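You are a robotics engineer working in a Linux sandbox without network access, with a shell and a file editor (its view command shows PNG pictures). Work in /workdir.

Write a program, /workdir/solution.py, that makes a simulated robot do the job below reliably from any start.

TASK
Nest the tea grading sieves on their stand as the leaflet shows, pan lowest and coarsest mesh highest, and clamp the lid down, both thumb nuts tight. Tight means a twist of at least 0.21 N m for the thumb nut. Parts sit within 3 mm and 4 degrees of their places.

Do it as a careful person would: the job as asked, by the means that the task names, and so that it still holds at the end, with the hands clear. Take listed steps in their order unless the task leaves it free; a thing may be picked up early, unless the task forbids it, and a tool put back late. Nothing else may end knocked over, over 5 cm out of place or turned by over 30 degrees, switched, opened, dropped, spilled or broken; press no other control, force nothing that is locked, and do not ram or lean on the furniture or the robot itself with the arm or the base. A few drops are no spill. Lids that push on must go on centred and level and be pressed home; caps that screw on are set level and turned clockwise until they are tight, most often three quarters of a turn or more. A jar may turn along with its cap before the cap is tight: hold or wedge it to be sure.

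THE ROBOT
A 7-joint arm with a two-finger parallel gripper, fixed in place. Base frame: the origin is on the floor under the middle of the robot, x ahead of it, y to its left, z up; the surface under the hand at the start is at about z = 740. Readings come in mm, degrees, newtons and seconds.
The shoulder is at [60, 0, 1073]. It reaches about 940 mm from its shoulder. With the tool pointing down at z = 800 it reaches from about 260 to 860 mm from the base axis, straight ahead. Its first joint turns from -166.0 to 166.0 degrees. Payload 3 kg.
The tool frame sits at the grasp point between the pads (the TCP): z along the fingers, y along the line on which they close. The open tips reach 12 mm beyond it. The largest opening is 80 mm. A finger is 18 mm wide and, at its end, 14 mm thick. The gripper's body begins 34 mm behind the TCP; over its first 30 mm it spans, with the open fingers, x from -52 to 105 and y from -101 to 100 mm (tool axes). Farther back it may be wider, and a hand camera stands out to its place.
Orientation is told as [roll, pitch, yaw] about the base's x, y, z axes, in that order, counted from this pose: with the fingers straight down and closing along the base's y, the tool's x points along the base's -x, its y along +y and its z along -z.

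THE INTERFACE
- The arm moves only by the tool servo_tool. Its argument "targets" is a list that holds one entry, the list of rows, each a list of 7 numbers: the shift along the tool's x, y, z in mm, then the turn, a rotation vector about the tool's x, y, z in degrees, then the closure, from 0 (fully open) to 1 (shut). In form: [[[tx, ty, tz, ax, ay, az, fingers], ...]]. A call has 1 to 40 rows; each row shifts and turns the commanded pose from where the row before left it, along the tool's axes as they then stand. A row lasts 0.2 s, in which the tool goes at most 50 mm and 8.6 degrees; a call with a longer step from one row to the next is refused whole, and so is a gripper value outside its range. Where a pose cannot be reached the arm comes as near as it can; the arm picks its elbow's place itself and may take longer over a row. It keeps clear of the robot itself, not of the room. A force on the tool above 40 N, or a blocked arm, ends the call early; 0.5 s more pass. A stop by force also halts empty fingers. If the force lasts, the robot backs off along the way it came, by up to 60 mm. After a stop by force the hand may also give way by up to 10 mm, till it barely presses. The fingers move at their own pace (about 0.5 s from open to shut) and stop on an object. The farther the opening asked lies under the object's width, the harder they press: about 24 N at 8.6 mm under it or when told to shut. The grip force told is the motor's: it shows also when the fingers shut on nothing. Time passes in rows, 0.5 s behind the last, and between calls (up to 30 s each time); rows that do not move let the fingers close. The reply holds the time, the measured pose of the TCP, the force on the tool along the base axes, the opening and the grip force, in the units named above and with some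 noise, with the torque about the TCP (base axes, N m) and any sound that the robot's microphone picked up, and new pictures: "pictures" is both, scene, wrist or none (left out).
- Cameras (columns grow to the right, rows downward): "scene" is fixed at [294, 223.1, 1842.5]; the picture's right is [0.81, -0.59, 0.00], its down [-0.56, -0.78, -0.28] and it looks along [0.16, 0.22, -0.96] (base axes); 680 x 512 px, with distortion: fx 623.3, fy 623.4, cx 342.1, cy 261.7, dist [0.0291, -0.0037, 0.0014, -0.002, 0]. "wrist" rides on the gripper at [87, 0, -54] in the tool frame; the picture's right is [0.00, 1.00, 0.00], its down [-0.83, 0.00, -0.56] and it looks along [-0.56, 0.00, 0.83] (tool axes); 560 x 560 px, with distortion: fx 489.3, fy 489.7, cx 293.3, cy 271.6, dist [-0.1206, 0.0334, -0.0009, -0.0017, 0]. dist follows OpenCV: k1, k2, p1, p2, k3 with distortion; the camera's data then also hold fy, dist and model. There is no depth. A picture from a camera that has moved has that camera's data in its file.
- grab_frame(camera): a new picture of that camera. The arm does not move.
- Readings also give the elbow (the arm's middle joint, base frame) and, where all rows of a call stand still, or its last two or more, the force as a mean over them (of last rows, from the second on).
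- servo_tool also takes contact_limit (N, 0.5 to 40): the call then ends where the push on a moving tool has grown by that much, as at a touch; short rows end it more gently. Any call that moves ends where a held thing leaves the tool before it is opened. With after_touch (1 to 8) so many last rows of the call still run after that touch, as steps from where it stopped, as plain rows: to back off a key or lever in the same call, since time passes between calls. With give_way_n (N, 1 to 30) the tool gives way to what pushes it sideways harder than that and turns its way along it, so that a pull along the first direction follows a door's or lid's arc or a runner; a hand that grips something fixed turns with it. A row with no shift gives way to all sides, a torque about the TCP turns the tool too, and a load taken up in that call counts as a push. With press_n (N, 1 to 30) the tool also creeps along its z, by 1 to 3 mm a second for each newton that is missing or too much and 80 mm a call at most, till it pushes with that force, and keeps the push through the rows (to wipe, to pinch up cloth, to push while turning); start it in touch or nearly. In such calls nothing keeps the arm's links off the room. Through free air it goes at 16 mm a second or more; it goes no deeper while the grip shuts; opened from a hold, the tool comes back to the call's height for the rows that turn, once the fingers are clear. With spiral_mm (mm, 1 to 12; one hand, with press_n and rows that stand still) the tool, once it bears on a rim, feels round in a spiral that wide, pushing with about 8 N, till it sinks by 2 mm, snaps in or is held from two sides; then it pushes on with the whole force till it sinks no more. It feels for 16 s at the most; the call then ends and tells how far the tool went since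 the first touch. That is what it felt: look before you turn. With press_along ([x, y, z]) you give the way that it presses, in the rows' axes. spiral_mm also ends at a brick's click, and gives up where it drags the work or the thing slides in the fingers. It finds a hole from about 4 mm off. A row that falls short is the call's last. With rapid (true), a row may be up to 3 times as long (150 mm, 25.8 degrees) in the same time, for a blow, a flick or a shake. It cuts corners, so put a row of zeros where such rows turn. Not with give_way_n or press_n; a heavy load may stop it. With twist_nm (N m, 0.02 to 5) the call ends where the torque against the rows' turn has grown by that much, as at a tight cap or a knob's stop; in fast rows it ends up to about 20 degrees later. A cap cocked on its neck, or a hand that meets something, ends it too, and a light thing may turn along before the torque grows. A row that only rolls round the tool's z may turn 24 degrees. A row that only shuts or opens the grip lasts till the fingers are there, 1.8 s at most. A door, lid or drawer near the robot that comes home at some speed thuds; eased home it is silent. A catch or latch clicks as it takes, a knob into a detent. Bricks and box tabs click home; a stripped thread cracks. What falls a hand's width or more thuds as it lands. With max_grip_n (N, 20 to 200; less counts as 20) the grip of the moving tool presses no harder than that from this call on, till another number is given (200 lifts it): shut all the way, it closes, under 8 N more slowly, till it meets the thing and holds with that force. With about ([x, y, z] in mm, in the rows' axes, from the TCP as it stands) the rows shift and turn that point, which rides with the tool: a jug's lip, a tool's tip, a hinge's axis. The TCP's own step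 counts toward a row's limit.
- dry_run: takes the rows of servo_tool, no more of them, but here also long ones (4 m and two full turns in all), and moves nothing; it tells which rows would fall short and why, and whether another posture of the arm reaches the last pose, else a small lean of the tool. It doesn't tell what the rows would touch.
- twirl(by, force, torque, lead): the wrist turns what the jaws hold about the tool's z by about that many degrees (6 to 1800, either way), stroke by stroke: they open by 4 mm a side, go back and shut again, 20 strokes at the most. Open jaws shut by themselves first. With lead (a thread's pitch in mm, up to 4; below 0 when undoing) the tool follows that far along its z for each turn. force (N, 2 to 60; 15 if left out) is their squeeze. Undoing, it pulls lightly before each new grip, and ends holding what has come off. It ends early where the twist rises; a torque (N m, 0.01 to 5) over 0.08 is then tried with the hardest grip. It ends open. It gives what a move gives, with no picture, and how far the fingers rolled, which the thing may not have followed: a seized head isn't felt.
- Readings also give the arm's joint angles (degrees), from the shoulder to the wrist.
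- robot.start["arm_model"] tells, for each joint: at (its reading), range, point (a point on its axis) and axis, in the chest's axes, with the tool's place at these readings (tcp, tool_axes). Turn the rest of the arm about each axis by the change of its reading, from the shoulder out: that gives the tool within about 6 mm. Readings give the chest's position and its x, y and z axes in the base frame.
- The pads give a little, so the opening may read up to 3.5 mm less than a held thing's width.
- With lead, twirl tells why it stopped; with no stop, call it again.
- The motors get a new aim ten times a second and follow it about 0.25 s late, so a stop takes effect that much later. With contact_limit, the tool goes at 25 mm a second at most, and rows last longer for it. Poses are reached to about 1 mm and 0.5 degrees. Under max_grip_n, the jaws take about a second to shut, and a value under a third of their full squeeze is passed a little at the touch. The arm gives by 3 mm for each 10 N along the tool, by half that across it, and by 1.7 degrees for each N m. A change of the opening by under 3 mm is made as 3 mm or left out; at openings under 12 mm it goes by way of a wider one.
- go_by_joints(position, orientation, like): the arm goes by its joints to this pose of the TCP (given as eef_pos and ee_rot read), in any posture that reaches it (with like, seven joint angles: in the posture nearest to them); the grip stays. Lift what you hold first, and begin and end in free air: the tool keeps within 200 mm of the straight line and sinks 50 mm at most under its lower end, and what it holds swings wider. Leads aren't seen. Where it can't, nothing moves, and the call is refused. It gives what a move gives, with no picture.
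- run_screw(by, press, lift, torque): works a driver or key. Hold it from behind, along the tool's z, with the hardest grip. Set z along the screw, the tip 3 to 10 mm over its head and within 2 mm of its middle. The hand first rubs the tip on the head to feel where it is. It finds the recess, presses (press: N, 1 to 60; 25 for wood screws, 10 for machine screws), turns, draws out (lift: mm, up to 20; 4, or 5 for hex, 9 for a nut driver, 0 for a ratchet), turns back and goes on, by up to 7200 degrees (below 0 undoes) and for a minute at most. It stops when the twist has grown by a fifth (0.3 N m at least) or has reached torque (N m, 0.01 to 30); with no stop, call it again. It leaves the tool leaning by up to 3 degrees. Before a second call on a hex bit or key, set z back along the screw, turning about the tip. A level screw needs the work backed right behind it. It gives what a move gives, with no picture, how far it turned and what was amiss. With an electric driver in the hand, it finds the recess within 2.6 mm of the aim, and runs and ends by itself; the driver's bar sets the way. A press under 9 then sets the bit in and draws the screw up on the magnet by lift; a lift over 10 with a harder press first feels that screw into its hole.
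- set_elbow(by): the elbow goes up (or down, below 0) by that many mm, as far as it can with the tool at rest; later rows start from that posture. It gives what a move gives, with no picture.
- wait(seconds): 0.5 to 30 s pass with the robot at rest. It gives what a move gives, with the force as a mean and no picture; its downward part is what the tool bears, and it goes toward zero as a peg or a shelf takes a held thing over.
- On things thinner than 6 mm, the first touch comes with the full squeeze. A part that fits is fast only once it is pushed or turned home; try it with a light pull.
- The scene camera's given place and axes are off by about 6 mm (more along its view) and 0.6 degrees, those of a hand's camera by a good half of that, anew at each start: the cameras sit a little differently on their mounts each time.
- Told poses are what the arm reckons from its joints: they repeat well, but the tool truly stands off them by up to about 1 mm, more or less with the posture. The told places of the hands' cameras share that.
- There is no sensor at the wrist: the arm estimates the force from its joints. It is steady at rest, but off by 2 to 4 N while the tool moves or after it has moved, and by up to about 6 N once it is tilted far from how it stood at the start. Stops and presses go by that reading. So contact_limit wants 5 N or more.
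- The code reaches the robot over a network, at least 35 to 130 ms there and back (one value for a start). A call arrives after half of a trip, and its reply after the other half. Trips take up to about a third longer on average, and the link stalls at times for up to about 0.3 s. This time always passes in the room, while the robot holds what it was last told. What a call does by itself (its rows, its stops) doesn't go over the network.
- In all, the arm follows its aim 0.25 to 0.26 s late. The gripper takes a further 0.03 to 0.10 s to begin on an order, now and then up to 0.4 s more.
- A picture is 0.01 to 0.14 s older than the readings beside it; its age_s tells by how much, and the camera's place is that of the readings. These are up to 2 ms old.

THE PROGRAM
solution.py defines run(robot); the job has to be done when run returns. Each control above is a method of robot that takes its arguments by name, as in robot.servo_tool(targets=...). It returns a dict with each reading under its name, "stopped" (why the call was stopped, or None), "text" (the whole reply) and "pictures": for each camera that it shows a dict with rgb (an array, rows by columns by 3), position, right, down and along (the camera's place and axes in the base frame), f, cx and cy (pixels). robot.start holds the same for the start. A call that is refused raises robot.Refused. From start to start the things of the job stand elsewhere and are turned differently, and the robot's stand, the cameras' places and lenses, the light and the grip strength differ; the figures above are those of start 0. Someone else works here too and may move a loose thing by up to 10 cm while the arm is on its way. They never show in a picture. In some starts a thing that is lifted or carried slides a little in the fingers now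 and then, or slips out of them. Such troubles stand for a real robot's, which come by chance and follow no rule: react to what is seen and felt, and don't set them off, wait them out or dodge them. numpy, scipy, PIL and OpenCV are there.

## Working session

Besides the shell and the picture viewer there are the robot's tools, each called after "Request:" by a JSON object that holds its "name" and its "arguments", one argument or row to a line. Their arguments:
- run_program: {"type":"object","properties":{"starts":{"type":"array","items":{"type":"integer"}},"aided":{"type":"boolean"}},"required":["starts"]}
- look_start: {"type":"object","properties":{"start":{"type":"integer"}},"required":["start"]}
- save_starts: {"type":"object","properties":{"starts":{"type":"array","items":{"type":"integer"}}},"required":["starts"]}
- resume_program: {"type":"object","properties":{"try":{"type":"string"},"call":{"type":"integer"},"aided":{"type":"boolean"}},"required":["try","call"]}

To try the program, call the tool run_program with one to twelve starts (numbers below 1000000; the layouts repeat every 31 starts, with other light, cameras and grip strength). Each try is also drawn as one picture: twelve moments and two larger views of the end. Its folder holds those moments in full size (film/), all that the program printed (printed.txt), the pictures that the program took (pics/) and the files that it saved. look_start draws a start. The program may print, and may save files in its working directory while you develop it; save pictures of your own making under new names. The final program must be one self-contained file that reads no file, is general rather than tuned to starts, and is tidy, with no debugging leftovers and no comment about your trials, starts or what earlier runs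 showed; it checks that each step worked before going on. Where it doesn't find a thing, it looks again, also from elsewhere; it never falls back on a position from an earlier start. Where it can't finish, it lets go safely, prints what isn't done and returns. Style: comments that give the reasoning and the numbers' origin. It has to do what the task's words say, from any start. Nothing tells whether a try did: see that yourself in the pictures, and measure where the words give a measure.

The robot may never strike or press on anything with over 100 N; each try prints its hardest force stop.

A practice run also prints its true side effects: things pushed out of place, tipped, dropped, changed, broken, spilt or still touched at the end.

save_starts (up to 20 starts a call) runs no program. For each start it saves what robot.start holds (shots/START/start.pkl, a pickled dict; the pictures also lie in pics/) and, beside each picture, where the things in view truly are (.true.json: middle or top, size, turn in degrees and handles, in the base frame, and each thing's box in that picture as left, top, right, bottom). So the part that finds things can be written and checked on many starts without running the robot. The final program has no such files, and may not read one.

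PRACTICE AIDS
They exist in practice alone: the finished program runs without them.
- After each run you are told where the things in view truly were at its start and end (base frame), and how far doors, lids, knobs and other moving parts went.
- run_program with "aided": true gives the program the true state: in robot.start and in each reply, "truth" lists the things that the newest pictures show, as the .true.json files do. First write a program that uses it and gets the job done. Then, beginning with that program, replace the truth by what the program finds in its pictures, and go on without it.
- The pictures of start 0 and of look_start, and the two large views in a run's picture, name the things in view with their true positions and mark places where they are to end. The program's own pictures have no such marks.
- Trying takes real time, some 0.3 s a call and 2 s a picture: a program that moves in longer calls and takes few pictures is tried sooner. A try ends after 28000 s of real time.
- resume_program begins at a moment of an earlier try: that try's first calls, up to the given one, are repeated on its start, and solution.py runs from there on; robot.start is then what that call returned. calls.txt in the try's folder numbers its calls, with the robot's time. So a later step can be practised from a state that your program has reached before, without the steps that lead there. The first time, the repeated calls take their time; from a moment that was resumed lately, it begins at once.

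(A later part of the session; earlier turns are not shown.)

```bash
cd /workdir && sed -n 100,135p src/c_plan.py; cat src/d_see.py
```

```text
        out = np.c_[np.hypot(points[:, 0], points[:, 1]) - x, np.abs(points[:, 2] - top / 2) - top / 2]
        return np.linalg.norm(np.maximum(out, 0), axis=1) + np.minimum(out.max(1), 0)

    def overlaps(self, other):
        """Whether the two would stand in the same place, so that one must be a wrong or an old sighting."""
        if "rest" in (self.kind, other.kind):
            return False
        return any(a.distance(upright(a.pose.p, a.pose.yaw).local([b.pose.p]) * [1, 1, 0])[0] < SIZES[b.kind][0] / 2
                   for a, b in ((self, other), (other, self)))

    def shown(self, view):
        """The share of its outline that a picture shows. A bar is as good as hidden without both its holes."""
        holes = self.pose.apply(grid([0], [-POST_OFFSET, POST_OFFSET], [BAR_HEIGHT]))
        if self.kind == "bar" and not view.inside(view.project(holes), 2.0).all():
            return 0.0
        return view.inside(view.project(self.pose.apply(self.outline())), 2.0).mean()


class Grip:
    """A way to hold a part: the tool's pose, the part's pose in the tool, and the opening on the way there."""

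    def __init__(self, pose, held, opening, cost, makeshift=False):
        self.pose, self.held, self.opening, self.cost = pose, held, opening, cost
        self.makeshift = makeshift    # good only for laying the part down somewhere else
        self.room = None              # the least clearance on the way down to it, once that is worked out


class Room:
    """What is known to stand on the table, and the plans that keep the arm clear of it."""

    def __init__(self, kin):
        self.kin = kin
        self.stand = None      # origin under the seat's middle, x away from the robot, y through the posts
        self.leaflet = None    # origin in the middle of its lower edge, x towards its back
        self.parts = []


# ----------------------------------------------------------------------------------------------
# Pictures, and the rough search for things in them by colour
# ----------------------------------------------------------------------------------------------
# Points of the table's plane from 200 to 960 mm from the shoulder, which is as far as a leaning hand gets.
WORK_AREA = grid(np.arange(-400, 1030, 15), np.arange(-960, 961, 15), [TABLE])
WORK_AREA = WORK_AREA[np.abs(np.hypot(WORK_AREA[:, 0] - 60.0, WORK_AREA[:, 1]) - 580.0) < 380.0]


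def ramp(value, zero, one):
    return np.clip((value - zero) / (one - zero), 0.0, 1.0)


def chroma(logs):
    """Hue in degrees (0 red, 120 green) and saturation, from logs less the table's; the paper counts as white."""
    red, blue = np.exp(logs[..., 0] + 0.03), np.exp(logs[..., 1] - 0.13)
    u, v = 2 * red - 1 - blue, 3 ** 0.5 * (1 - blue)
    return np.degrees(np.arctan2(v, u)), np.hypot(u, v) / (red + 1 + blue)


class View:
    """One picture with its camera. `pose` has x to the right, y down and z along the view."""

    def __init__(self, picture):
        axes = np.array([picture["right"], picture["down"], picture["along"]], float).T
        self.told = self.pose = Pose(picture["position"], Rotation.from_matrix(axes).as_matrix())
        self.focal = np.array([picture["f"], picture.get("fy", picture["f"])], float)
        self.centre = np.array([picture["cx"], picture["cy"]], float)
        self.dist = picture.get("dist", [0.0] * 5)
        self.rgb = np.asarray(picture["rgb"], np.float32)
        self.open = np.ones(self.rgb.shape[:2], np.uint8)    # 0 where the robot itself is in the way
        # Edges are sought with colour counting more than brightness, which shadows and glints change too.
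        smooth = cv2.GaussianBlur(self.rgb, (0, 0), 0.7)
        self.smooth = 1.5 * smooth - 1.1 * smooth.mean(2, keepdims=True)
        self.colours = {}

    def project(self, points):
        """Pixel positions; far outside the picture for points that are behind or beside the camera."""
        local = self.pose.local(points)
        x, y = (local[..., i] / np.maximum(local[..., 2], 1.0) for i in (0, 1))
        k1, k2, p1, p2, k3 = self.dist
        rr = x * x + y * y
        near = np.minimum(rr, 1.5)
        radial = 1 + near * (k1 + near * (k2 + near * k3))
        bent = np.stack([x * radial + 2 * p1 * x * y + p2 * (rr + 2 * x * x),
                         y * radial + 2 * p2 * x * y + p1 * (rr + 2 * y * y)], -1)
        return np.where((local[..., 2:] > 1.0) & (rr[..., None] < 4.0), bent * self.focal + self.centre, -1e3)

    def hide(self, spheres):
        """Mark what these spheres (x, y, z, radius) cover."""
        depths = self.pose.local(spheres[:, :3])[:, 2]
        for pixel, depth, radius in zip(self.project(spheres[:, :3]), depths, spheres[:, 3]):
            if pixel[0] > -1e3:
                size = self.focal[0] * radius / max(depth, radius)
                cv2.circle(self.open, tuple(int(v) for v in pixel), int(size), 0, -1)

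    def cover(self, points):
        """Mark what a convex thing with these corners covers."""
        pixels = self.project(points)
        pixels = np.rint(pixels[pixels[:, 0] > -1e3]).astype(np.int32)
        if len(pixels):
            cv2.fillConvexPoly(self.open, cv2.convexHull(pixels), 0)

    def hide_fingers(self, tool, opening):
        for side in (-1, 1):
            ends = grid([-11, 11], side * (opening / 2 + np.array([-1.5, 16.0])), [13.0])
            roots = grid([-12, 12], side * (opening / 2 + np.array([-1.5, 34.0])), [-34.0])
            self.cover(tool.apply(np.vstack([ends, roots])))

    def read(self, image, pixels):
        """The values of an image at these pixels; NaN outside the picture and on the robot."""
        column, row = (np.rint(pixels[..., i]).astype(int) for i in (0, 1))
        height, width = self.open.shape
        seen = (column >= 0) & (column < width) & (row >= 0) & (row < height)
        column, row = column * seen, row * seen
        values = image[row, column].astype(np.float32)
        values[~(seen & (self.open[row, column] > 0))] = np.nan
        return values

    def inside(self, pixels, margin):
        """Which pixels lie this far inside the picture and not on the robot."""
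        within = (pixels > margin).all(-1) & (pixels < np.array(self.open.shape[::-1]) - 1 - margin).all(-1)
        return within & ~np.isnan(self.read(self.open, pixels))

    def sample(self, colour, points):
        return self.read(self.colours[colour], self.project(points))

    def logs(self, blur):
        """Log red/green, log blue/green and log green: a colour cast or a shadow only adds to these."""
        red, green, blue = cv2.split(np.log(cv2.GaussianBlur(self.rgb, (0, 0), blur) + 2.0))
        return np.dstack([red - green, blue - green, green])

    def classify(self, table):
        """How well each pixel matches each material, from its logs less the table's.

        The materials lie at (0, 0, 0) table, (0.2, -1.0, -0.6) brass, (0.27, -0.07, -0.8) the bar,
        (-0.18, 0.34, -0.9) the stand, (0, 0.04, -0.65) mesh and (-0.03, 0.13, 0.1) paper. The table's own
        spread is 0.01 in colour, and shadows darken it by up to 0.4.
        """
        logs = self.logs(1.0) - np.float32(table)
        red, blue, light = cv2.split(logs)
        hue, saturation = chroma(logs)
        brass = ramp(blue, -0.25, -0.5)
        brown = ramp(red, 0.07, 0.15) * ramp(hue, 30.0, 25.0)
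        slate = ramp(blue, 0.17, 0.26) * ramp(red, -0.07, -0.13) * ramp(light, -0.2, -0.4)
        self.colours = {
            "table": ramp(np.hypot(red, blue), 0.09, 0.05) * ramp(light, -0.6, -0.35),
            "brass": brass, "brown": brown, "slate": slate,
            "grey": ramp(light, -0.2, -0.45) * (1 - brass) * (1 - slate) * (1 - brown / 2),
            "paper": ramp(blue, 0.05, 0.09) * ramp(light, -0.45, -0.25),
            "hue": hue, "saturation": saturation, "band": ramp(saturation, 0.08, 0.27),
        }
        for name in ("brass", "brown", "slate"):
            self.colours["not " + name] = 1 - self.colours[name]


def table_colour(view):
    """The logs of the commonest colour in the table's plane."""
    values = view.read(view.logs(1.5), view.project(WORK_AREA))
    values = values[~np.isnan(values[:, 0])]
    if len(values) < 40:
        raise Trouble("the table is not in view")
    values = values[::1 + len(values) // 1500]
    alike = np.linalg.norm((values[:, None] - values) * [1, 1, 0.1], axis=2) < 0.04
    # The wood is the yellowest of the large surfaces; the floor, the walls and the paper are bluer.
    counts = alike.sum(1)
    common = np.flatnonzero(counts > 0.4 * counts.max())
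    rough = values[common, 1].min()
    common = common[values[common, 1] < rough + 0.06]
    return np.median(values[alike[common[counts[common].argmax()]]], axis=0)


def frame(length, width, z, step=12.0):
    """Points along a rectangle's edges; its length lies along y."""
    x, y = (np.linspace(-size / 2, size / 2, 2 + int(size / step)) for size in (width, length))
    return np.vstack([grid(x, y[[0, -1]], [z]), grid(x[[0, -1]], y, [z])])


def opposite(points):
    """Pairs of points on opposite sides of the middle; a pair matches only as well as its worse point."""
    return np.stack([points, points * [-1, -1, 1]], axis=1)


# For each kind: the spacing of the search, the turns to try, and groups of points of the part, each with the
# material that it should show and the share of it that must. The first group also picks the places to try.
PATTERNS = {
    "stand": (6.0, range(0, 180, 4), [
        ("slate", 0.7, np.vstack([frame(PLATE_LENGTH - 12, PLATE_WIDTH - 12, PLATE_HEIGHT),
                                  frame(PLATE_LENGTH - 50, PLATE_WIDTH - 30, PLATE_HEIGHT, 30.0)])),
        ("not slate", 0.75, frame(PLATE_LENGTH + 20, PLATE_WIDTH + 20, PLATE_HEIGHT / 2)),
        ("table", 0.1, opposite(frame(PLATE_LENGTH + 70, PLATE_WIDTH + 70, 0, 30.0)))]),
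    "bar": (3.0, range(0, 180, 3), [
        ("brown", 0.65, frame(BAR_LENGTH - 8, BAR_WIDTH - 12, 20.0)),
        ("not brown", 0.7, frame(BAR_LENGTH + 16, BAR_WIDTH + 18, 15.0)),
        ("table", 0.1, opposite(frame(BAR_LENGTH + 40, BAR_WIDTH + 50, 0, 30.0)))]),
    "lid": (4.0, [0], [
        ("brass", 0.65, np.vstack([circle(47, LID_PLATE, 24), circle(37, LID_PLATE, 18)])),
        ("not brass", 0.7, circle(13, LID_HEIGHT, 10)),
        ("not brass", 0.7, circle(62, LID_PLATE / 2, 24))]),
    "pan": (4.0, [0], [
        ("brass", 0.8, np.vstack([circle(47, 20, 24), circle(33, 20, 12)])),
        ("brass", 0.8, circle(13, LID_HEIGHT, 10)),
        ("not brass", 0.6, circle(64, RING_HEIGHT / 2, 24))]),
    "sieve": (4.0, [0], [
        ("grey", 0.6, np.vstack([circle(46, 20, 24), circle(33, 20, 16), circle(15, 20, 8)])),
        ("not brass", 0.8, circle(36, 20, 12)),
        ("table", 0.15, opposite(circle(68, RING_HEIGHT / 2, 30)))]),
    "nut": (2.0, [0], [
        ("brass", 0.6, circle(11, NUT_HEIGHT - 2, 12)),
        ("not brass", 0.8, circle(26, NUT_HEIGHT / 2, 16)),
        ("table", 0.15, opposite(circle(30, NUT_HEIGHT / 2, 16)))]),
}


def match(view, groups, places, yaws):
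    """The score of a pattern at each place with its best turn (0 where it does not fit), and that turn."""
    scores = np.zeros((len(yaws), len(places)))
    for row, yaw in zip(scores, yaws):
        alive = np.arange(len(places))
        for colour, least, points in groups:
            pattern = points.reshape(len(points), -1, 3) @ turn(UP, yaw).T
            values = view.sample(colour, places[alive, None, None] + pattern).min(2)
            seen = (~np.isnan(values)).sum(1)
            share = np.nansum(values, axis=1) / np.maximum(seen, 1)
            fits = (share >= least) & (seen >= (0.6 if points.ndim == 2 else 0.3) * len(points))
            row[alive] = np.where(fits, row[alive] + share / len(groups), 0.0)
            alive = alive[fits]
    return scores.max(0), np.asarray(yaws)[scores.argmax(0)]


def detect(view, kind, area=WORK_AREA):
    """The likely poses of things of a kind that stand in a level area, the best first."""
    spacing, yaws, groups = PATTERNS[kind]
    area = area[view.inside(view.project(area), 0.0)]
    if not len(area):
        return []
    places = grid(*(np.arange(area[:, i].min(), area[:, i].max(), spacing) for i in (0, 1)), [area[0, 2]])
    colour, _, points = groups[0]
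    probes = [[0, 0, points[0, 2]]] if len(yaws) > 1 else points[:12:4]
    hits = sum(view.sample(colour, places + probe) > 0.4 for probe in probes)
    places = places[hits > 0]
    scores, turns = match(view, groups, places, yaws)
    found = []
    while len(scores) and scores.max() > 0:
        best = scores.argmax()
        distance = np.linalg.norm(places - places[best], axis=1)
        # The score has a flat top, so its middle is taken.
        top = (distance < 20.0) & (scores > scores[best] - 0.015)
        found.append(upright(places[top].mean(0), turns[best]))
        scores[distance < {"nut": 28.0, "bar": 150.0}.get(kind, 90.0)] = 0.0
    return found


def detect_leaflet(view, stand):
    """The leaflet stands behind the stand: paper inside its border, the table before and beside it."""
    half = LEAFLET_WIDTH / 2
    groups = [("paper", 0.5, np.vstack([board([5], np.linspace(5 - half, half - 5, 20)),
                                        board(np.linspace(5, 150, 8), [5 - half, half - 5])])),
              ("paper", 0.4, board(np.linspace(20, 160, 5), np.linspace(20 - half, half - 20, 9))),
              ("table", 0.3, np.vstack([grid([-12], np.linspace(-half, half, 16), [0]),
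                                        board(np.linspace(0, 150, 8), [-12 - half, half + 12])]))]
    places = stand.apply(grid(np.arange(80, 260, 6), np.arange(-240, 241, 6), [0]))
    scores, turns = match(view, groups, places, stand.yaw + np.arange(-40, 41, 3))
    best = scores.argmax()
    return upright(places[best], turns[best]) if scores[best] > 0 else None


def arm_spheres(kin, angles):
    """Spheres that cover the robot at these joint angles."""
    tool, points, _ = kin.forward(np.asarray(angles, float))
    chain = [kin.shoulder - UP * 330.0, kin.shoulder, points[3], points[5], tool.apply([0, 0, -210]),
             tool.apply([0, 0, -90])]
    links = np.vstack([np.linspace(a, b, 8) for a, b in zip(chain, chain[1:])])
    hand = tool.apply([[0, -65, -75], [0, 65, -75], [0, -35, -15], [0, 35, -15], [75, 0, -70]])
    return np.vstack([balls(links, 105.0), balls(hand, 55.0)])
```

```bash
cd /workdir && cat src/e_fit.py
```

```text
# ----------------------------------------------------------------------------------------------
# Exact poses: the edges that a thing should show are fitted to those in the picture
# ----------------------------------------------------------------------------------------------
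class Edge:
    """Points on an edge, with its direction and the way out across it.

    With a material, the edge is taken only where that lies inside and not outside. One without is
    used in the last rounds of a fit alone, when it can no longer be mistaken for its neighbour.
    """

    def __init__(self, points, along, out, material):
        self.points, self.material = np.asarray(points, float), material
        self.along, self.out = (np.broadcast_to(v, self.points.shape) for v in (along, out))


def arc(eye, radius, z, side, material=None, out=(1, 0), centre=(0, 0, 0)):
    """The part of a level circle that `eye` sees; `out` is given as (radial, upward).

    side: "near" or "far" as an outer wall there faces the eye or not, "all", or "inside" for what shows
    of a ring's inner wall through its opening.
    """
    radial = circle(1.0, 0.0, int(np.clip(4 * radius, 30, 150)))
    points = radial * radius + UP * z
    sight = eye - centre - points
    facing = (radial * sight).sum(1) / np.linalg.norm(sight, axis=1)
    if side == "inside":
        at_rim = points + sight * (RING_HEIGHT - z) / np.maximum(sight[:, 2:], 1.0)
        keep = (facing < -0.15) & (np.hypot(at_rim[:, 0], at_rim[:, 1]) < RING_INSIDE)
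    else:
        keep = {"near": facing > 0.12, "far": facing < -0.03, "all": facing < 2.0}[side]
    radial = radial[keep]
    return Edge(points[keep] + centre, np.cross(UP, radial), out[0] * radial + out[1] * UP, material)


def flanks(eye, radius, low, high, material=None, centre=(0, 0, 0)):
    """The two upright outlines of a cylinder; there are none from nearly overhead."""
    sight = eye - centre
    spread = np.degrees(np.arccos(min(1.0, radius / max(np.hypot(sight[0], sight[1]), 1e-6))))
    heights = np.linspace(low, high, 2 + int((high - low) / 4) if spread > 20.0 else 0)
    radial = np.repeat([heading(bearing(sight) + s * spread) for s in (-1, 1)], len(heights), axis=0)
    return Edge(radial * radius + np.outer(np.tile(heights, 2), UP) + centre, UP, radial, material)


def box_outline(eye, half_x, half_y, low, high, material):
    """The outline of a box: those of its upper and lower edges where just one of the two faces shows."""
    edges = []
    for out, reach, span in (((1, 0, 0), half_x, half_y), ((-1, 0, 0), half_x, half_y),
                             ((0, 1, 0), half_y, half_x), ((0, -1, 0), half_y, half_x)):
        out = np.array(out, float)
        along = np.cross(UP, out)
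        points = out * reach + np.outer(np.linspace(3 - span, span - 3, 20 + int(span / 5)), along)
        edges += [Edge(points + UP * z, along, out + up * UP, material)
                  for z, up in ((low, -1), (high, 1)) if (eye @ out > reach) != (up * (eye[2] - z) > 0)]
    return edges


def stand_edges(eye):
    # The plate's edges are rounded, so its outline lies between 5.5 and 13 mm.
    edges = box_outline(eye, PLATE_WIDTH / 2, PLATE_LENGTH / 2, 5.5, 13.0, "slate")
    edges.append(arc(eye, SEAT_RADIUS, SEAT_TOP, "all"))
    for centre in grid([0], [-POST_OFFSET, POST_OFFSET], [0]):
        edges += [flanks(eye, POST_RADIUS, 90.0, POST_SHOULDER - 4, centre=centre),
                  arc(eye, POST_RADIUS, POST_SHOULDER, "near", centre=centre),
                  flanks(eye, STUD_RADIUS, POST_SHOULDER + 12, STUD_TOP - 4, centre=centre),
                  arc(eye, STUD_TIP, STUD_TOP, "near", centre=centre)]
    return edges


def rim_edges(eye, material):
    return [arc(eye, RING_RADIUS, RING_HEIGHT, "far", material), arc(eye, RING_RADIUS, RING_HEIGHT, "near"),
            arc(eye, RING_INSIDE, RING_HEIGHT - RIM_BEVEL, "far")]


def sieve_edges(eye):
    return rim_edges(eye, None) + [
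        arc(eye, radius, z, side, "band", (0, out))
        for radius, side, heights in ((RING_RADIUS, "near", OUTER_BAND), (RING_INSIDE, "inside", INNER_BAND))
        for z, out in zip(heights, (-1, 1))]


def pan_edges(eye):
    return rim_edges(eye, "brass") + [arc(eye, RING_RADIUS, SKIRT, "near", "brass")]


def lid_edges(eye):
    return [arc(eye, RING_RADIUS - 0.3, LID_PLATE, "far", "brass"), arc(eye, RING_RADIUS - 0.3, SKIRT, "near", "brass"),
            arc(eye, KNOB_RADIUS, LID_HEIGHT, "far", "not brass"), arc(eye, KNOB_RADIUS, LID_HEIGHT, "near"),
            arc(eye, KNOB_RADIUS, LID_PLATE + 0.8, "near", "not brass")]


def bar_edges(eye):
    edges = box_outline(eye, BAR_WIDTH / 2, BAR_LENGTH / 2, 0.5, BAR_HEIGHT, "brown")
    if abs(unit(eye)[2]) > 0.2:
        edges += [arc(eye, BAR_HOLE, BAR_HEIGHT if eye[2] > 0 else 0.0, "all", centre=centre)
                  for centre in grid([0], [-POST_OFFSET, POST_OFFSET], [0])]
    return edges


def nut_edges(eye):
    """From any side, as a nut may have fallen over: the joint outline of its disc and its boss, and its hole."""
    # The disc's faces end halfway between the crests and the roots of its ribs.
    disc, boss = (NUT_RADIUS - 0.7, NUT_RADIUS, BOSS_HEIGHT, NUT_HEIGHT), (BOSS_RADIUS, BOSS_RADIUS, 0.0, BOSS_HEIGHT)
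    edges = []
    for (radius, crest, low, high), (other, _, other_low, other_high) in ((disc, boss), (boss, disc)):
        for edge in (arc(eye, radius, high, "far" if eye[2] > high else "near", "brass", (1, 1)),
                     arc(eye, radius, low, "far" if eye[2] < low else "near", "brass", (1, -1)),
                     flanks(eye, crest, low + 1, high - 1, "brass")):
            # A point is on the joint outline if the line of sight through it misses the other cylinder.
            sight = edge.points[:, None] + np.arange(-30, 31)[:, None] * unit(eye)
            free = ((np.hypot(sight[..., 0], sight[..., 1]) > other + 0.5)
                    | (sight[..., 2] < other_low - 0.5) | (sight[..., 2] > other_high + 0.5)).all(1)
            edges.append(Edge(edge.points[free], edge.along[free], edge.out[free], "brass"))
    if abs(unit(eye)[2]) > 0.3:
        edges.append(arc(eye, NUT_HOLE, NUT_HEIGHT if eye[2] > 0 else 0.0, "all"))
    return edges


EDGES = {"stand": stand_edges, "sieve": sieve_edges, "pan": pan_edges, "lid": lid_edges, "bar": bar_edges,
         "nut": nut_edges}


def find_edges(view, pose, edges, reach):
    """Looks across each edge point for the edge in the picture, up to `reach` pixels away.

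    Returns the points that are in view, their pixels and unit normals there, how far along the normal the
    edge was found (NaN for none), and whether their edge has a material.
    """
    materials = np.concatenate([np.full(len(edge.points), edge.material or "") for edge in edges])
    points, along, out = (np.vstack([getattr(edge, name) for edge in edges]) for name in ("points", "along", "out"))
    pixels = view.project(pose.apply(points))
    seen = view.inside(pixels, 4.0)
    materials, points, along, out, pixels = (a[seen] for a in (materials, points, along, out, pixels))
    if not seen.any():
        return points, pixels, pixels, np.zeros(0), materials != ""
    tangent = view.project(pose.apply(points + 0.3 * along)) - pixels
    normal = tangent[:, ::-1] * [1, -1] / np.maximum(np.linalg.norm(tangent, axis=1), 1e-9)[:, None]
    normal *= np.where(((view.project(pose.apply(points + 0.3 * out)) - pixels) * normal).sum(1) < 0, -1, 1)[:, None]
    # Samples lie half a pixel apart; the contrast is taken over 2 pixels, the material over 5.
    offsets = np.arange(-np.ceil(2 * reach) - 6, np.ceil(2 * reach) + 7) / 2
    line = (pixels[:, None] + offsets[:, None] * normal[:, None]).astype(np.float32)

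    def profile(image, rows=slice(None)):
        return cv2.remap(image, line[rows], None, cv2.INTER_LINEAR, borderMode=cv2.BORDER_REPLICATE)

    colour = profile(view.smooth)
    contrast = np.linalg.norm(colour[:, 7:-3] - colour[:, 3:-7], axis=2)
    peaks = (contrast[:, 1:-1] >= contrast[:, :-2]) & (contrast[:, 1:-1] > contrast[:, 2:]) & (contrast[:, 1:-1] > 5.0)
    score = peaks * np.sqrt(contrast[:, 1:-1]) * np.exp(-0.5 * (offsets[6:-6] / reach) ** 2)
    for material in set(materials) - {""}:
        share = profile(view.colours[material], materials == material)
        score[materials == material] *= ramp(share[:, 1:-11] - share[:, 11:-1], 0.2, 0.7)
    row, best = np.arange(len(score)), score.argmax(1)
    before, at, after = (contrast[row, best + i] for i in range(3))
    found = offsets[6:-6][best] + 0.25 * (after - before) / np.maximum(2 * at - before - after, 1e-6)
    return points, pixels, normal, np.where(score[row, best] > 0, found, np.nan), materials != ""


def fit(kind, arrange, spread, reaches, start=None):
    """Finds the numbers that make the edges of a thing lie on the seen ones.

    arrange(numbers) gives a list of (view, pose of the thing). `spread` is how far from 0 each number is
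    expected to be, and `reaches` how many mm each round looks for the edges. Returns the numbers and a score:
    the share of the edge points that then lie on a seen edge.
    """
    spread = np.asarray(spread, float)
    numbers = np.zeros(len(spread)) if start is None else np.array(start, float)
    for reach in reaches:
        matches, scales = [], []
        for view, pose in arrange(numbers):
            eye = pose.local(view.pose.p)
            edges = EDGES[kind](eye)
            scale = view.focal[0] / np.median(np.linalg.norm(np.vstack([e.points for e in edges]) - eye, axis=1))
            edges = [edge for edge in edges if edge.material or reach <= 1.0 or reach * scale <= 3.0]
            matches.append(find_edges(view, pose, edges, max(2.0, reach * scale)))
            scales.append(np.full(len(matches[-1][0]), scale))
        pixels, normal, found, sure = (np.concatenate([match[i] for match in matches]) for i in (1, 2, 3, 4))
        scales, good = np.concatenate(scales), ~np.isnan(found)
        if good.sum() < 12:
            return numbers, 0.0
        slopes = np.empty((len(found), len(numbers)))
        for i, step in enumerate(0.02 * np.eye(len(numbers))):
            moved = [view.project(pose.apply(points))
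                     for (view, pose), (points, *_) in zip(arrange(numbers + step), matches)]
            slopes[:, i] = ((np.vstack(moved) - pixels) * normal).sum(1) / 0.02
        J, wanted, change = slopes[good], found[good], np.zeros(len(numbers))
        for width in np.geomspace(reach, reach / 8, 5):
            # Outliers fade as the width shrinks. Neighbours share their errors, so each counts as 1.5 pixels off.
            misfit = (wanted - J @ change) / np.maximum(width * scales[good], 0.6)
            weights = 1.0 / (1.5 * (1.0 + misfit ** 2)) ** 2
            change = np.linalg.solve((J.T * weights) @ J + np.diag(spread ** -2),
                                     (J.T * weights) @ wanted - numbers / spread ** 2)
        numbers = numbers + change
    close = np.abs(np.nan_to_num(found - slopes @ change, nan=99.0)) < 1.0 + 0.25 * scales
    # An edge without a material can match by chance, so it counts less. The 10 keeps a few points at the
    # picture's border from scoring well.
    weights = np.where(sure, 1.0, 0.4)
    return numbers, weights[close].sum() / (weights.sum() + 10.0)
```

```bash
cd /workdir && cat src/f_eyes.py
```

```text
# ----------------------------------------------------------------------------------------------
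# Keeping track of things
# ----------------------------------------------------------------------------------------------
BAND_HUES = {"red": 5.0, "orange": 23.0, "yellow": 44.0, "green": 120.0, "blue": -141.0}
KINDS = ("bar", "lid", "pan", "sieve", "nut")
REACHES = (9.0, 5.0, 2.0, 1.0, 0.8, 0.6)
SEEN = 0.42     # the least score of a fit: a part in plain view scores 0.6 to 0.9, a mistake under 0.3

# How far a pose may be off, as shifts along and turns about its own axes.
STANDING = (8.0, 8.0, 0.2, 0.05, 0.05, 4.0)
LOOSE = (12.0, 12.0, 12.0, 10.0, 10.0, 6.0)
PITCHED = (12.0, 12.0, 12.0, 10.0, 0.05, 6.0)
ROLLED = (8.0, 8.0, 6.0, 3.0, 15.0, 4.0)
ON_STUD = (0.7, 0.7, 5.0, 2.0, 2.0, 1.0)
HELD = (4.0, 1.5, 6.0, 1.5, 4.0, 2.0)       # in the tool's axes: the pads fix y, but a part can slide and swing


def best_fit(fits):
    return max(fits, key=lambda result: result[0])


def measure(view, kind, pose, spread, shifts=((0, 0, 0),), held=Pose([0, 0, 0])):
    """The score and the pose of the best of the fits that begin at these shifts from a pose.

    The spread and the shifts are along the axes of `pose`, and `held` is the part's pose in those axes.
    """
    def fitted(start, reaches):
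        numbers, score = fit(kind, lambda six: [(view, start.nudged(six) @ held)], spread, reaches)
        return score, start.nudged(numbers)

    # A pose that is nearly right is best fitted from close by, where no other edge can draw it away.
    best = best_fit([fitted(pose, REACHES[2:])] + [fitted(pose @ Pose(shift), REACHES) for shift in shifts])
    # A fit is held back a little towards where it began, so the best one is begun anew.
    score, pose = best_fit([best, fitted(best[1], REACHES[1:])])
    return score, pose @ held


def measure_again(view, part, spread, shifts=((0, 0, 0),)):
    """The fit of a part from its believed pose; the spread and the shifts are along level axes."""
    level = upright(part.pose.p, part.pose.yaw)
    return measure(view, part.kind, level, spread, shifts, level.inverse() @ part.pose)


def standing_fit(view, kind, point, yaw, floor):
    """The fit of a part that stands level in the line of sight to a point. The bar may also be on its rest."""
    levels = (floor, floor + REST_HEIGHT) if kind == "bar" else (floor,)
    feet = [crossing(view.pose.p, point, z + MIDDLE[kind][2]) - MIDDLE[kind] for z in levels]
    shifts = grid([0], [0, -18, 18, -36, 36] if kind == "bar" else [0], [0])    # a bar's ends are easily missed
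    return best_fit(measure(view, kind, upright(foot, yaw), STANDING, shifts) for foot in feet)


def fallen_fit(view, kind, point, yaw, floor):
    """The best of the fits that begin from the ways in which a part may lie there after a fall."""
    def resting(swing, tilt, spread, shifts=((0, 0, 0),)):
        part = Part(kind, Pose([0, 0, 0], turn(UP, swing) @ turn([0, 1, 0], tilt)))
        middle = part.pose.apply(MIDDLE[kind])
        start = upright(crossing(view.pose.p, point, floor + middle[2] - part.lowest), yaw)
        return measure(view, kind, start, spread, shifts, part.pose.shifted(-middle))

    if kind == "nut":
        # It can stand, lean on its boss and its disc, lie on its rim, or lie upside down.
        return best_fit(resting(swing, tilt, STANDING[:5] + (15.0,))
                        for swing, tilt in [(0, 0), *itertools.product(range(0, 360, 30), (44, 90)), (0, 180)])
    # The others may lie on the edge of something. The narrow bar can then be rolled far over.
    rolled = [resting(0, roll, ROLLED) for roll in (-50, -25, 25, 50, 90) if kind == "bar"]
    return best_fit([resting(0, 0, PITCHED if kind == "bar" else LOOSE, grid([-8, 8], [-8, 8], [10]))]
                    + [(score, pose) for score, pose in rolled if Part(kind, pose).fallen])


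def name_of(view, kind, pose):
    """A sieve is named by the hue of the strongest colours on its bands."""
    if kind != "sieve":
        return kind
    eye = pose.local(view.pose.p)
    points = pose.apply(np.vstack([arc(eye, RING_RADIUS, z, "near").points for z in (15, 19, 23)]
                                  + [arc(eye, RING_INSIDE, np.mean(INNER_BAND), "inside").points]))
    hues, saturations = view.sample("hue", points), np.nan_to_num(view.sample("saturation", points))
    hues = hues[saturations > max(0.15, np.percentile(saturations, 60))]
    votes = {colour: (np.abs(wrap(hues - hue)) < (9.0 if 0 < hue < 60 else 30.0)).sum()
             for colour, hue in BAND_HUES.items()}
    colour = max(votes, key=votes.get)
    return f"{colour} sieve" if votes[colour] > max(10, 0.6 * len(hues)) else kind


def accept(view, part, score, pose):
    """Gives a part the pose of a fit if that is good and shows this very part. Returns whether it does."""
    there = score >= SEEN and name_of(view, part.kind, pose) == part.name
    if there:
        part.pose = pose
    return there


class Eyes:
    def __init__(self, robot, arm, room):
        self.robot, self.arm, self.room = robot, arm, room
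        self.mount = np.zeros(6)    # how the hand's camera really sits, against its given pose
        self.table = None           # the table's colour in the hand's camera
        self.scene = None           # the scene camera's latest picture
        self.scene_shift = np.zeros(3)
        self.calibrated = False

    def look(self):
        view = View(self.robot.grab_frame(camera="wrist")["pictures"]["wrist"])
        view.pose = view.told.nudged(self.mount)
        view.hide_fingers(self.arm.pose, self.arm.width)
        view.classify(table_colour(view) if self.table is None else self.table)
        return view

    def look_down(self):
        self.scene = view = View(self.robot.grab_frame(camera="scene")["pictures"]["scene"])
        view.pose = view.told.shifted(self.scene_shift)
        view.hide(arm_spheres(self.arm.kin, self.arm.reply["joint angles"]))
        view.classify(table_colour(view))
        return view

    def cover_posts(self, view):
        for side in (-1, 1):
            post = np.vstack([circle(POST_RADIUS + 1, z, 8) for z in (PLATE_HEIGHT, POST_SHOULDER)]
                             + [circle(STUD_RADIUS + 1, STUD_TOP, 8)])
            view.cover(self.room.stand.apply(post + [0, side * POST_OFFSET, 0]))

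    def cover_stack(self, view):
        for part in self.room.parts:
            if part.placed:
                view.cover(part.pose.apply(part.outline()))

    # ---- the stand ---------------------------------------------------------------------------
    def spot_stand(self, view):
        """Its rough pose, or None. It looks the same from both sides, so x is taken away from the robot."""
        for pose in detect(view, "stand"):
            away = self.arm.kin.azimuth(pose.p)
            return upright(pose.p, away + wrap(pose.yaw - away, 180.0))
        return None

    def calibrate(self, views):
        """Views from all round give the stand's pose and the mount of the hand's camera together."""
        self.table = np.median([table_colour(view) for view in views], axis=0)
        for view in views:
            view.classify(self.table)
        spotted = [pose for pose in map(self.spot_stand, views) if pose and gap(pose.p, self.room.stand.p) < 120.0]
        if not spotted:
            raise Trouble("the stand is not in the hand's pictures")
        rough = upright(np.median([pose.p for pose in spotted], axis=0), np.median([pose.yaw for pose in spotted]))

        def arrange(numbers):
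            for view in views:
                view.pose = view.told.nudged(numbers[:6])
            return [(view, rough @ upright([*numbers[6:8], 0], numbers[8])) for view in views]

        numbers, score = fit("stand", arrange, (4, 4, 4, 0.5, 0.5, 0.5, 20, 20, 5), (14, 8, 4, 2.5, 2, 1.5, 1.5))
        if score < 0.5:
            raise Trouble("the stand could not be measured")
        self.mount, self.room.stand, self.calibrated = numbers[:6], arrange(numbers)[0][1], True
        # The scene camera is off by a centimetre or two at the table; the stand shows by how much.
        seen = self.spot_stand(self.scene)
        if seen and gap(seen.p, self.room.stand.p) < 50.0:
            self.scene_shift = self.scene_shift + self.room.stand.p - seen.p
            self.scene.pose = self.scene.told.shifted(self.scene_shift)
        leaflets = (detect_leaflet(view, self.room.stand) for view in [self.scene] + views)
        self.room.leaflet = next((pose for pose in leaflets if pose), None)

    def follow_stand(self, view):
        """Measures the stand again and takes the stack along if it has been moved. Returns whether it is seen."""
        self.cover_stack(view)
        score, pose = measure(view, "stand", self.room.stand, STANDING)
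        if score < SEEN:
            score, pose = measure(view, "stand", self.spot_stand(view) or self.room.stand, STANDING)
        change = upright(at_height(pose.p, TABLE), pose.yaw) @ self.room.stand.inverse()
        if score >= SEEN and (gap(pose.p, self.room.stand.p) > 1.5 or pose.angle_to(self.room.stand) > 0.8):
            self.room.stand = change @ self.room.stand
            for part in self.room.parts:
                if part.placed:
                    part.pose = change @ part.pose
        return score >= SEEN

    # ---- loose things ------------------------------------------------------------------------
    def take_stock(self, view):
        """Enters what a picture roughly shows and is not yet known; a closer look confirms it later."""
        self.cover_stack(view)
        for kind in KINDS:
            for pose in detect(view, kind):
                new = Part(kind, pose)
                if not any(new.overlaps(part) for part in self.room.parts):
                    self.room.parts.append(new)

    def guess(self, name):
        """A loose part of this name, else a sieve whose colour has not been seen yet, else None.

        The one nearest to the stand comes first, since it gets harder to reach as the stand fills.
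        """
        loose = sorted((part for part in self.room.parts if not part.placed),
                       key=lambda part: gap(part.pose.p, self.room.stand.p))
        named = [part for part in loose if part.name == name]
        return next(iter(named or [part for part in loose if name.endswith(part.name)]), None)

    def reconsider(self, view, kind, score, pose):
        """The given fit, or a clearly better one with the part lying otherwise.

        A nut or a bar has much the same outline however it lies, so a wrong fit of theirs still scores up to 0.7.
        """
        doubt, margin = {"nut": (0.75, 0.08), "bar": (0.75, 0.12)}.get(kind, (0.55, 0.15))
        if score >= doubt:
            return score, pose
        floor = self.room.floor(kind, view.pose.p, pose.apply(MIDDLE[kind]))
        other, lying = fallen_fit(view, kind, pose.apply(MIDDLE[kind]), pose.yaw, floor)
        # The freer fit may only have found the place that the first one missed.
        score, pose = best_fit([(score, pose), standing_fit(view, kind, lying.apply(MIDDLE[kind]), lying.yaw, floor)])
        height = Part(kind, lying).lowest - floor
        if other > max(score + margin, 0.55) and -6.0 < height < 45.0:
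            return other, lying.shifted(UP * max(0.0, -height))
        return score, pose

    def examine(self, view, kind, rough):
        """The fit of what the search by colour has found. That takes the bar to be on its rest."""
        middle = rough.apply(MIDDLE[kind]) + UP * REST_HEIGHT * (kind == "bar")
        floor = self.room.floor(kind, view.pose.p, middle)
        return self.reconsider(view, kind, *standing_fit(view, kind, middle, rough.yaw, floor))

    def observe(self, view):
        """Enters the parts in a picture from high up, in place of what was believed of them. Returns them."""
        self.cover_posts(view)
        self.cover_stack(view)
        near = WORK_AREA[np.linalg.norm((WORK_AREA - view.pose.p)[:, :2], axis=1) < 420.0]
        seen = []
        for kind in KINDS:
            for rough in detect(view, kind, near):
                score, pose = self.examine(view, kind, rough)
                part = Part(kind, pose)
                if score >= SEEN and part.shown(view) > 0.7 and not any(part.overlaps(p) for p in seen):
                    part.name = name_of(view, kind, part.pose)
                    seen.append(part)
        placed = {part.name for part in self.room.parts if part.placed and part.kind != "nut"}
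        seen = [part for part in seen if part.name not in placed | {"sieve"}]

        def outdated(old):
            bare = np.nan_to_num(view.sample("table", old.pose.apply(old.outline()))).mean() > 0.8
            return bare or any(old.overlaps(new) or old.name == new.name != "nut" for new in seen)

        self.room.parts = seen + [old for old in self.room.parts
                                  if old.placed or old.kind == "rest" or not outdated(old)]
        # The bar's rest is hidden under it, and stays behind when the bar is taken.
        if not any(part.kind == "rest" for part in self.room.parts):
            self.room.parts += [Part("rest", part.pose.at(TABLE)) for part in seen
                                if part.kind == "bar" and part.pose.p[2] > TABLE + REST_HEIGHT / 2]
        return seen

    def locate(self, part, view, spread=STANDING, shifts=((0, 0, 0),)):
        """Measures a part near its believed pose. Returns whether it is there."""
        return accept(view, part, *measure_again(view, part, spread, shifts))

    def follow(self, part, view):
        """The same for a loose part, which may turn out to lie otherwise than it seemed from further off."""
        return accept(view, part, *self.reconsider(view, part.kind, *measure_again(view, part, STANDING)))

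    def seek(self, part, view):
        """The same for a part that has come down on the stand, where it may have slid or bounced some way."""
        around = part.pose.p + grid(np.arange(-70, 71, 14), np.arange(-70, 71, 14), [0])
        return (self.locate(part, view, LOOSE, grid([-14, 0, 14], [-14, 0, 14], [6]))
                or any(accept(view, part, *self.examine(view, part.kind, rough))
                       for rough in detect(view, part.kind, around)))

    def in_hand(self, part, held):
        """The pose of a part in the hand; it may have slid down since it was `held`."""
        tool = self.arm.pose
        score, pose = measure(self.look(), part.kind, tool, HELD, grid([0], [0], [0, 4, 8, 12]), held)
        if score < 0.3:
            raise Trouble(f"the {part.name} sits askew in the hand")
        return tool.inverse() @ pose

    def lid_offset(self, lid, nuts, view):
        """The way from the lid under the bar to the middle between the nuts, all measured in one picture."""
        there = [self.locate(nut, view) for nut in nuts]
        for part in self.room.parts:
            if part.kind in ("bar", "nut") and part.placed:
                view.cover(part.pose.apply(part.outline() * 1.15))
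        if not (all(there) and self.locate(lid, view)):
            raise Trouble("the clamped lid could not be measured")
        return at_height(np.mean([nut.pose.p for nut in nuts], axis=0) - lid.pose.p, 0.0)

    def bare_spots(self, part, now):
        """Yields the places for a part where the table is bare on all sides, the nearest first."""
        room = self.room
        x, y, _ = SIZES[part.kind]
        area = grid(np.linspace(-x - 45, x + 45, 9), np.linspace(-y - 40, y + 40, 19), [0])
        cloud = room.cloud(part)[:, :3]
        spots = [(gap(p, now.p) + 0.5 * abs(twist) + 3.0 * max(0.0, 290.0 - gap(p, room.stand.p)), p, twist)
                 for p in WORK_AREA[::3] for twist in (range(-90, 90, 30) if part.kind == "bar" else [0])
                 if 380.0 < gap(p, room.kin.shoulder) < 680.0 and gap(p, room.stand.p) > 220.0]
        for _, p, twist in sorted(spots, key=lambda spot: spot[0]):
            pose = upright(p, now.yaw + twist)
            if (np.nan_to_num(self.scene.sample("table", pose.apply(area))).mean() > 0.985
                    and part.distance(pose.local(cloud) * [1, 1, 0]).min() > 35.0):
                yield pose
```

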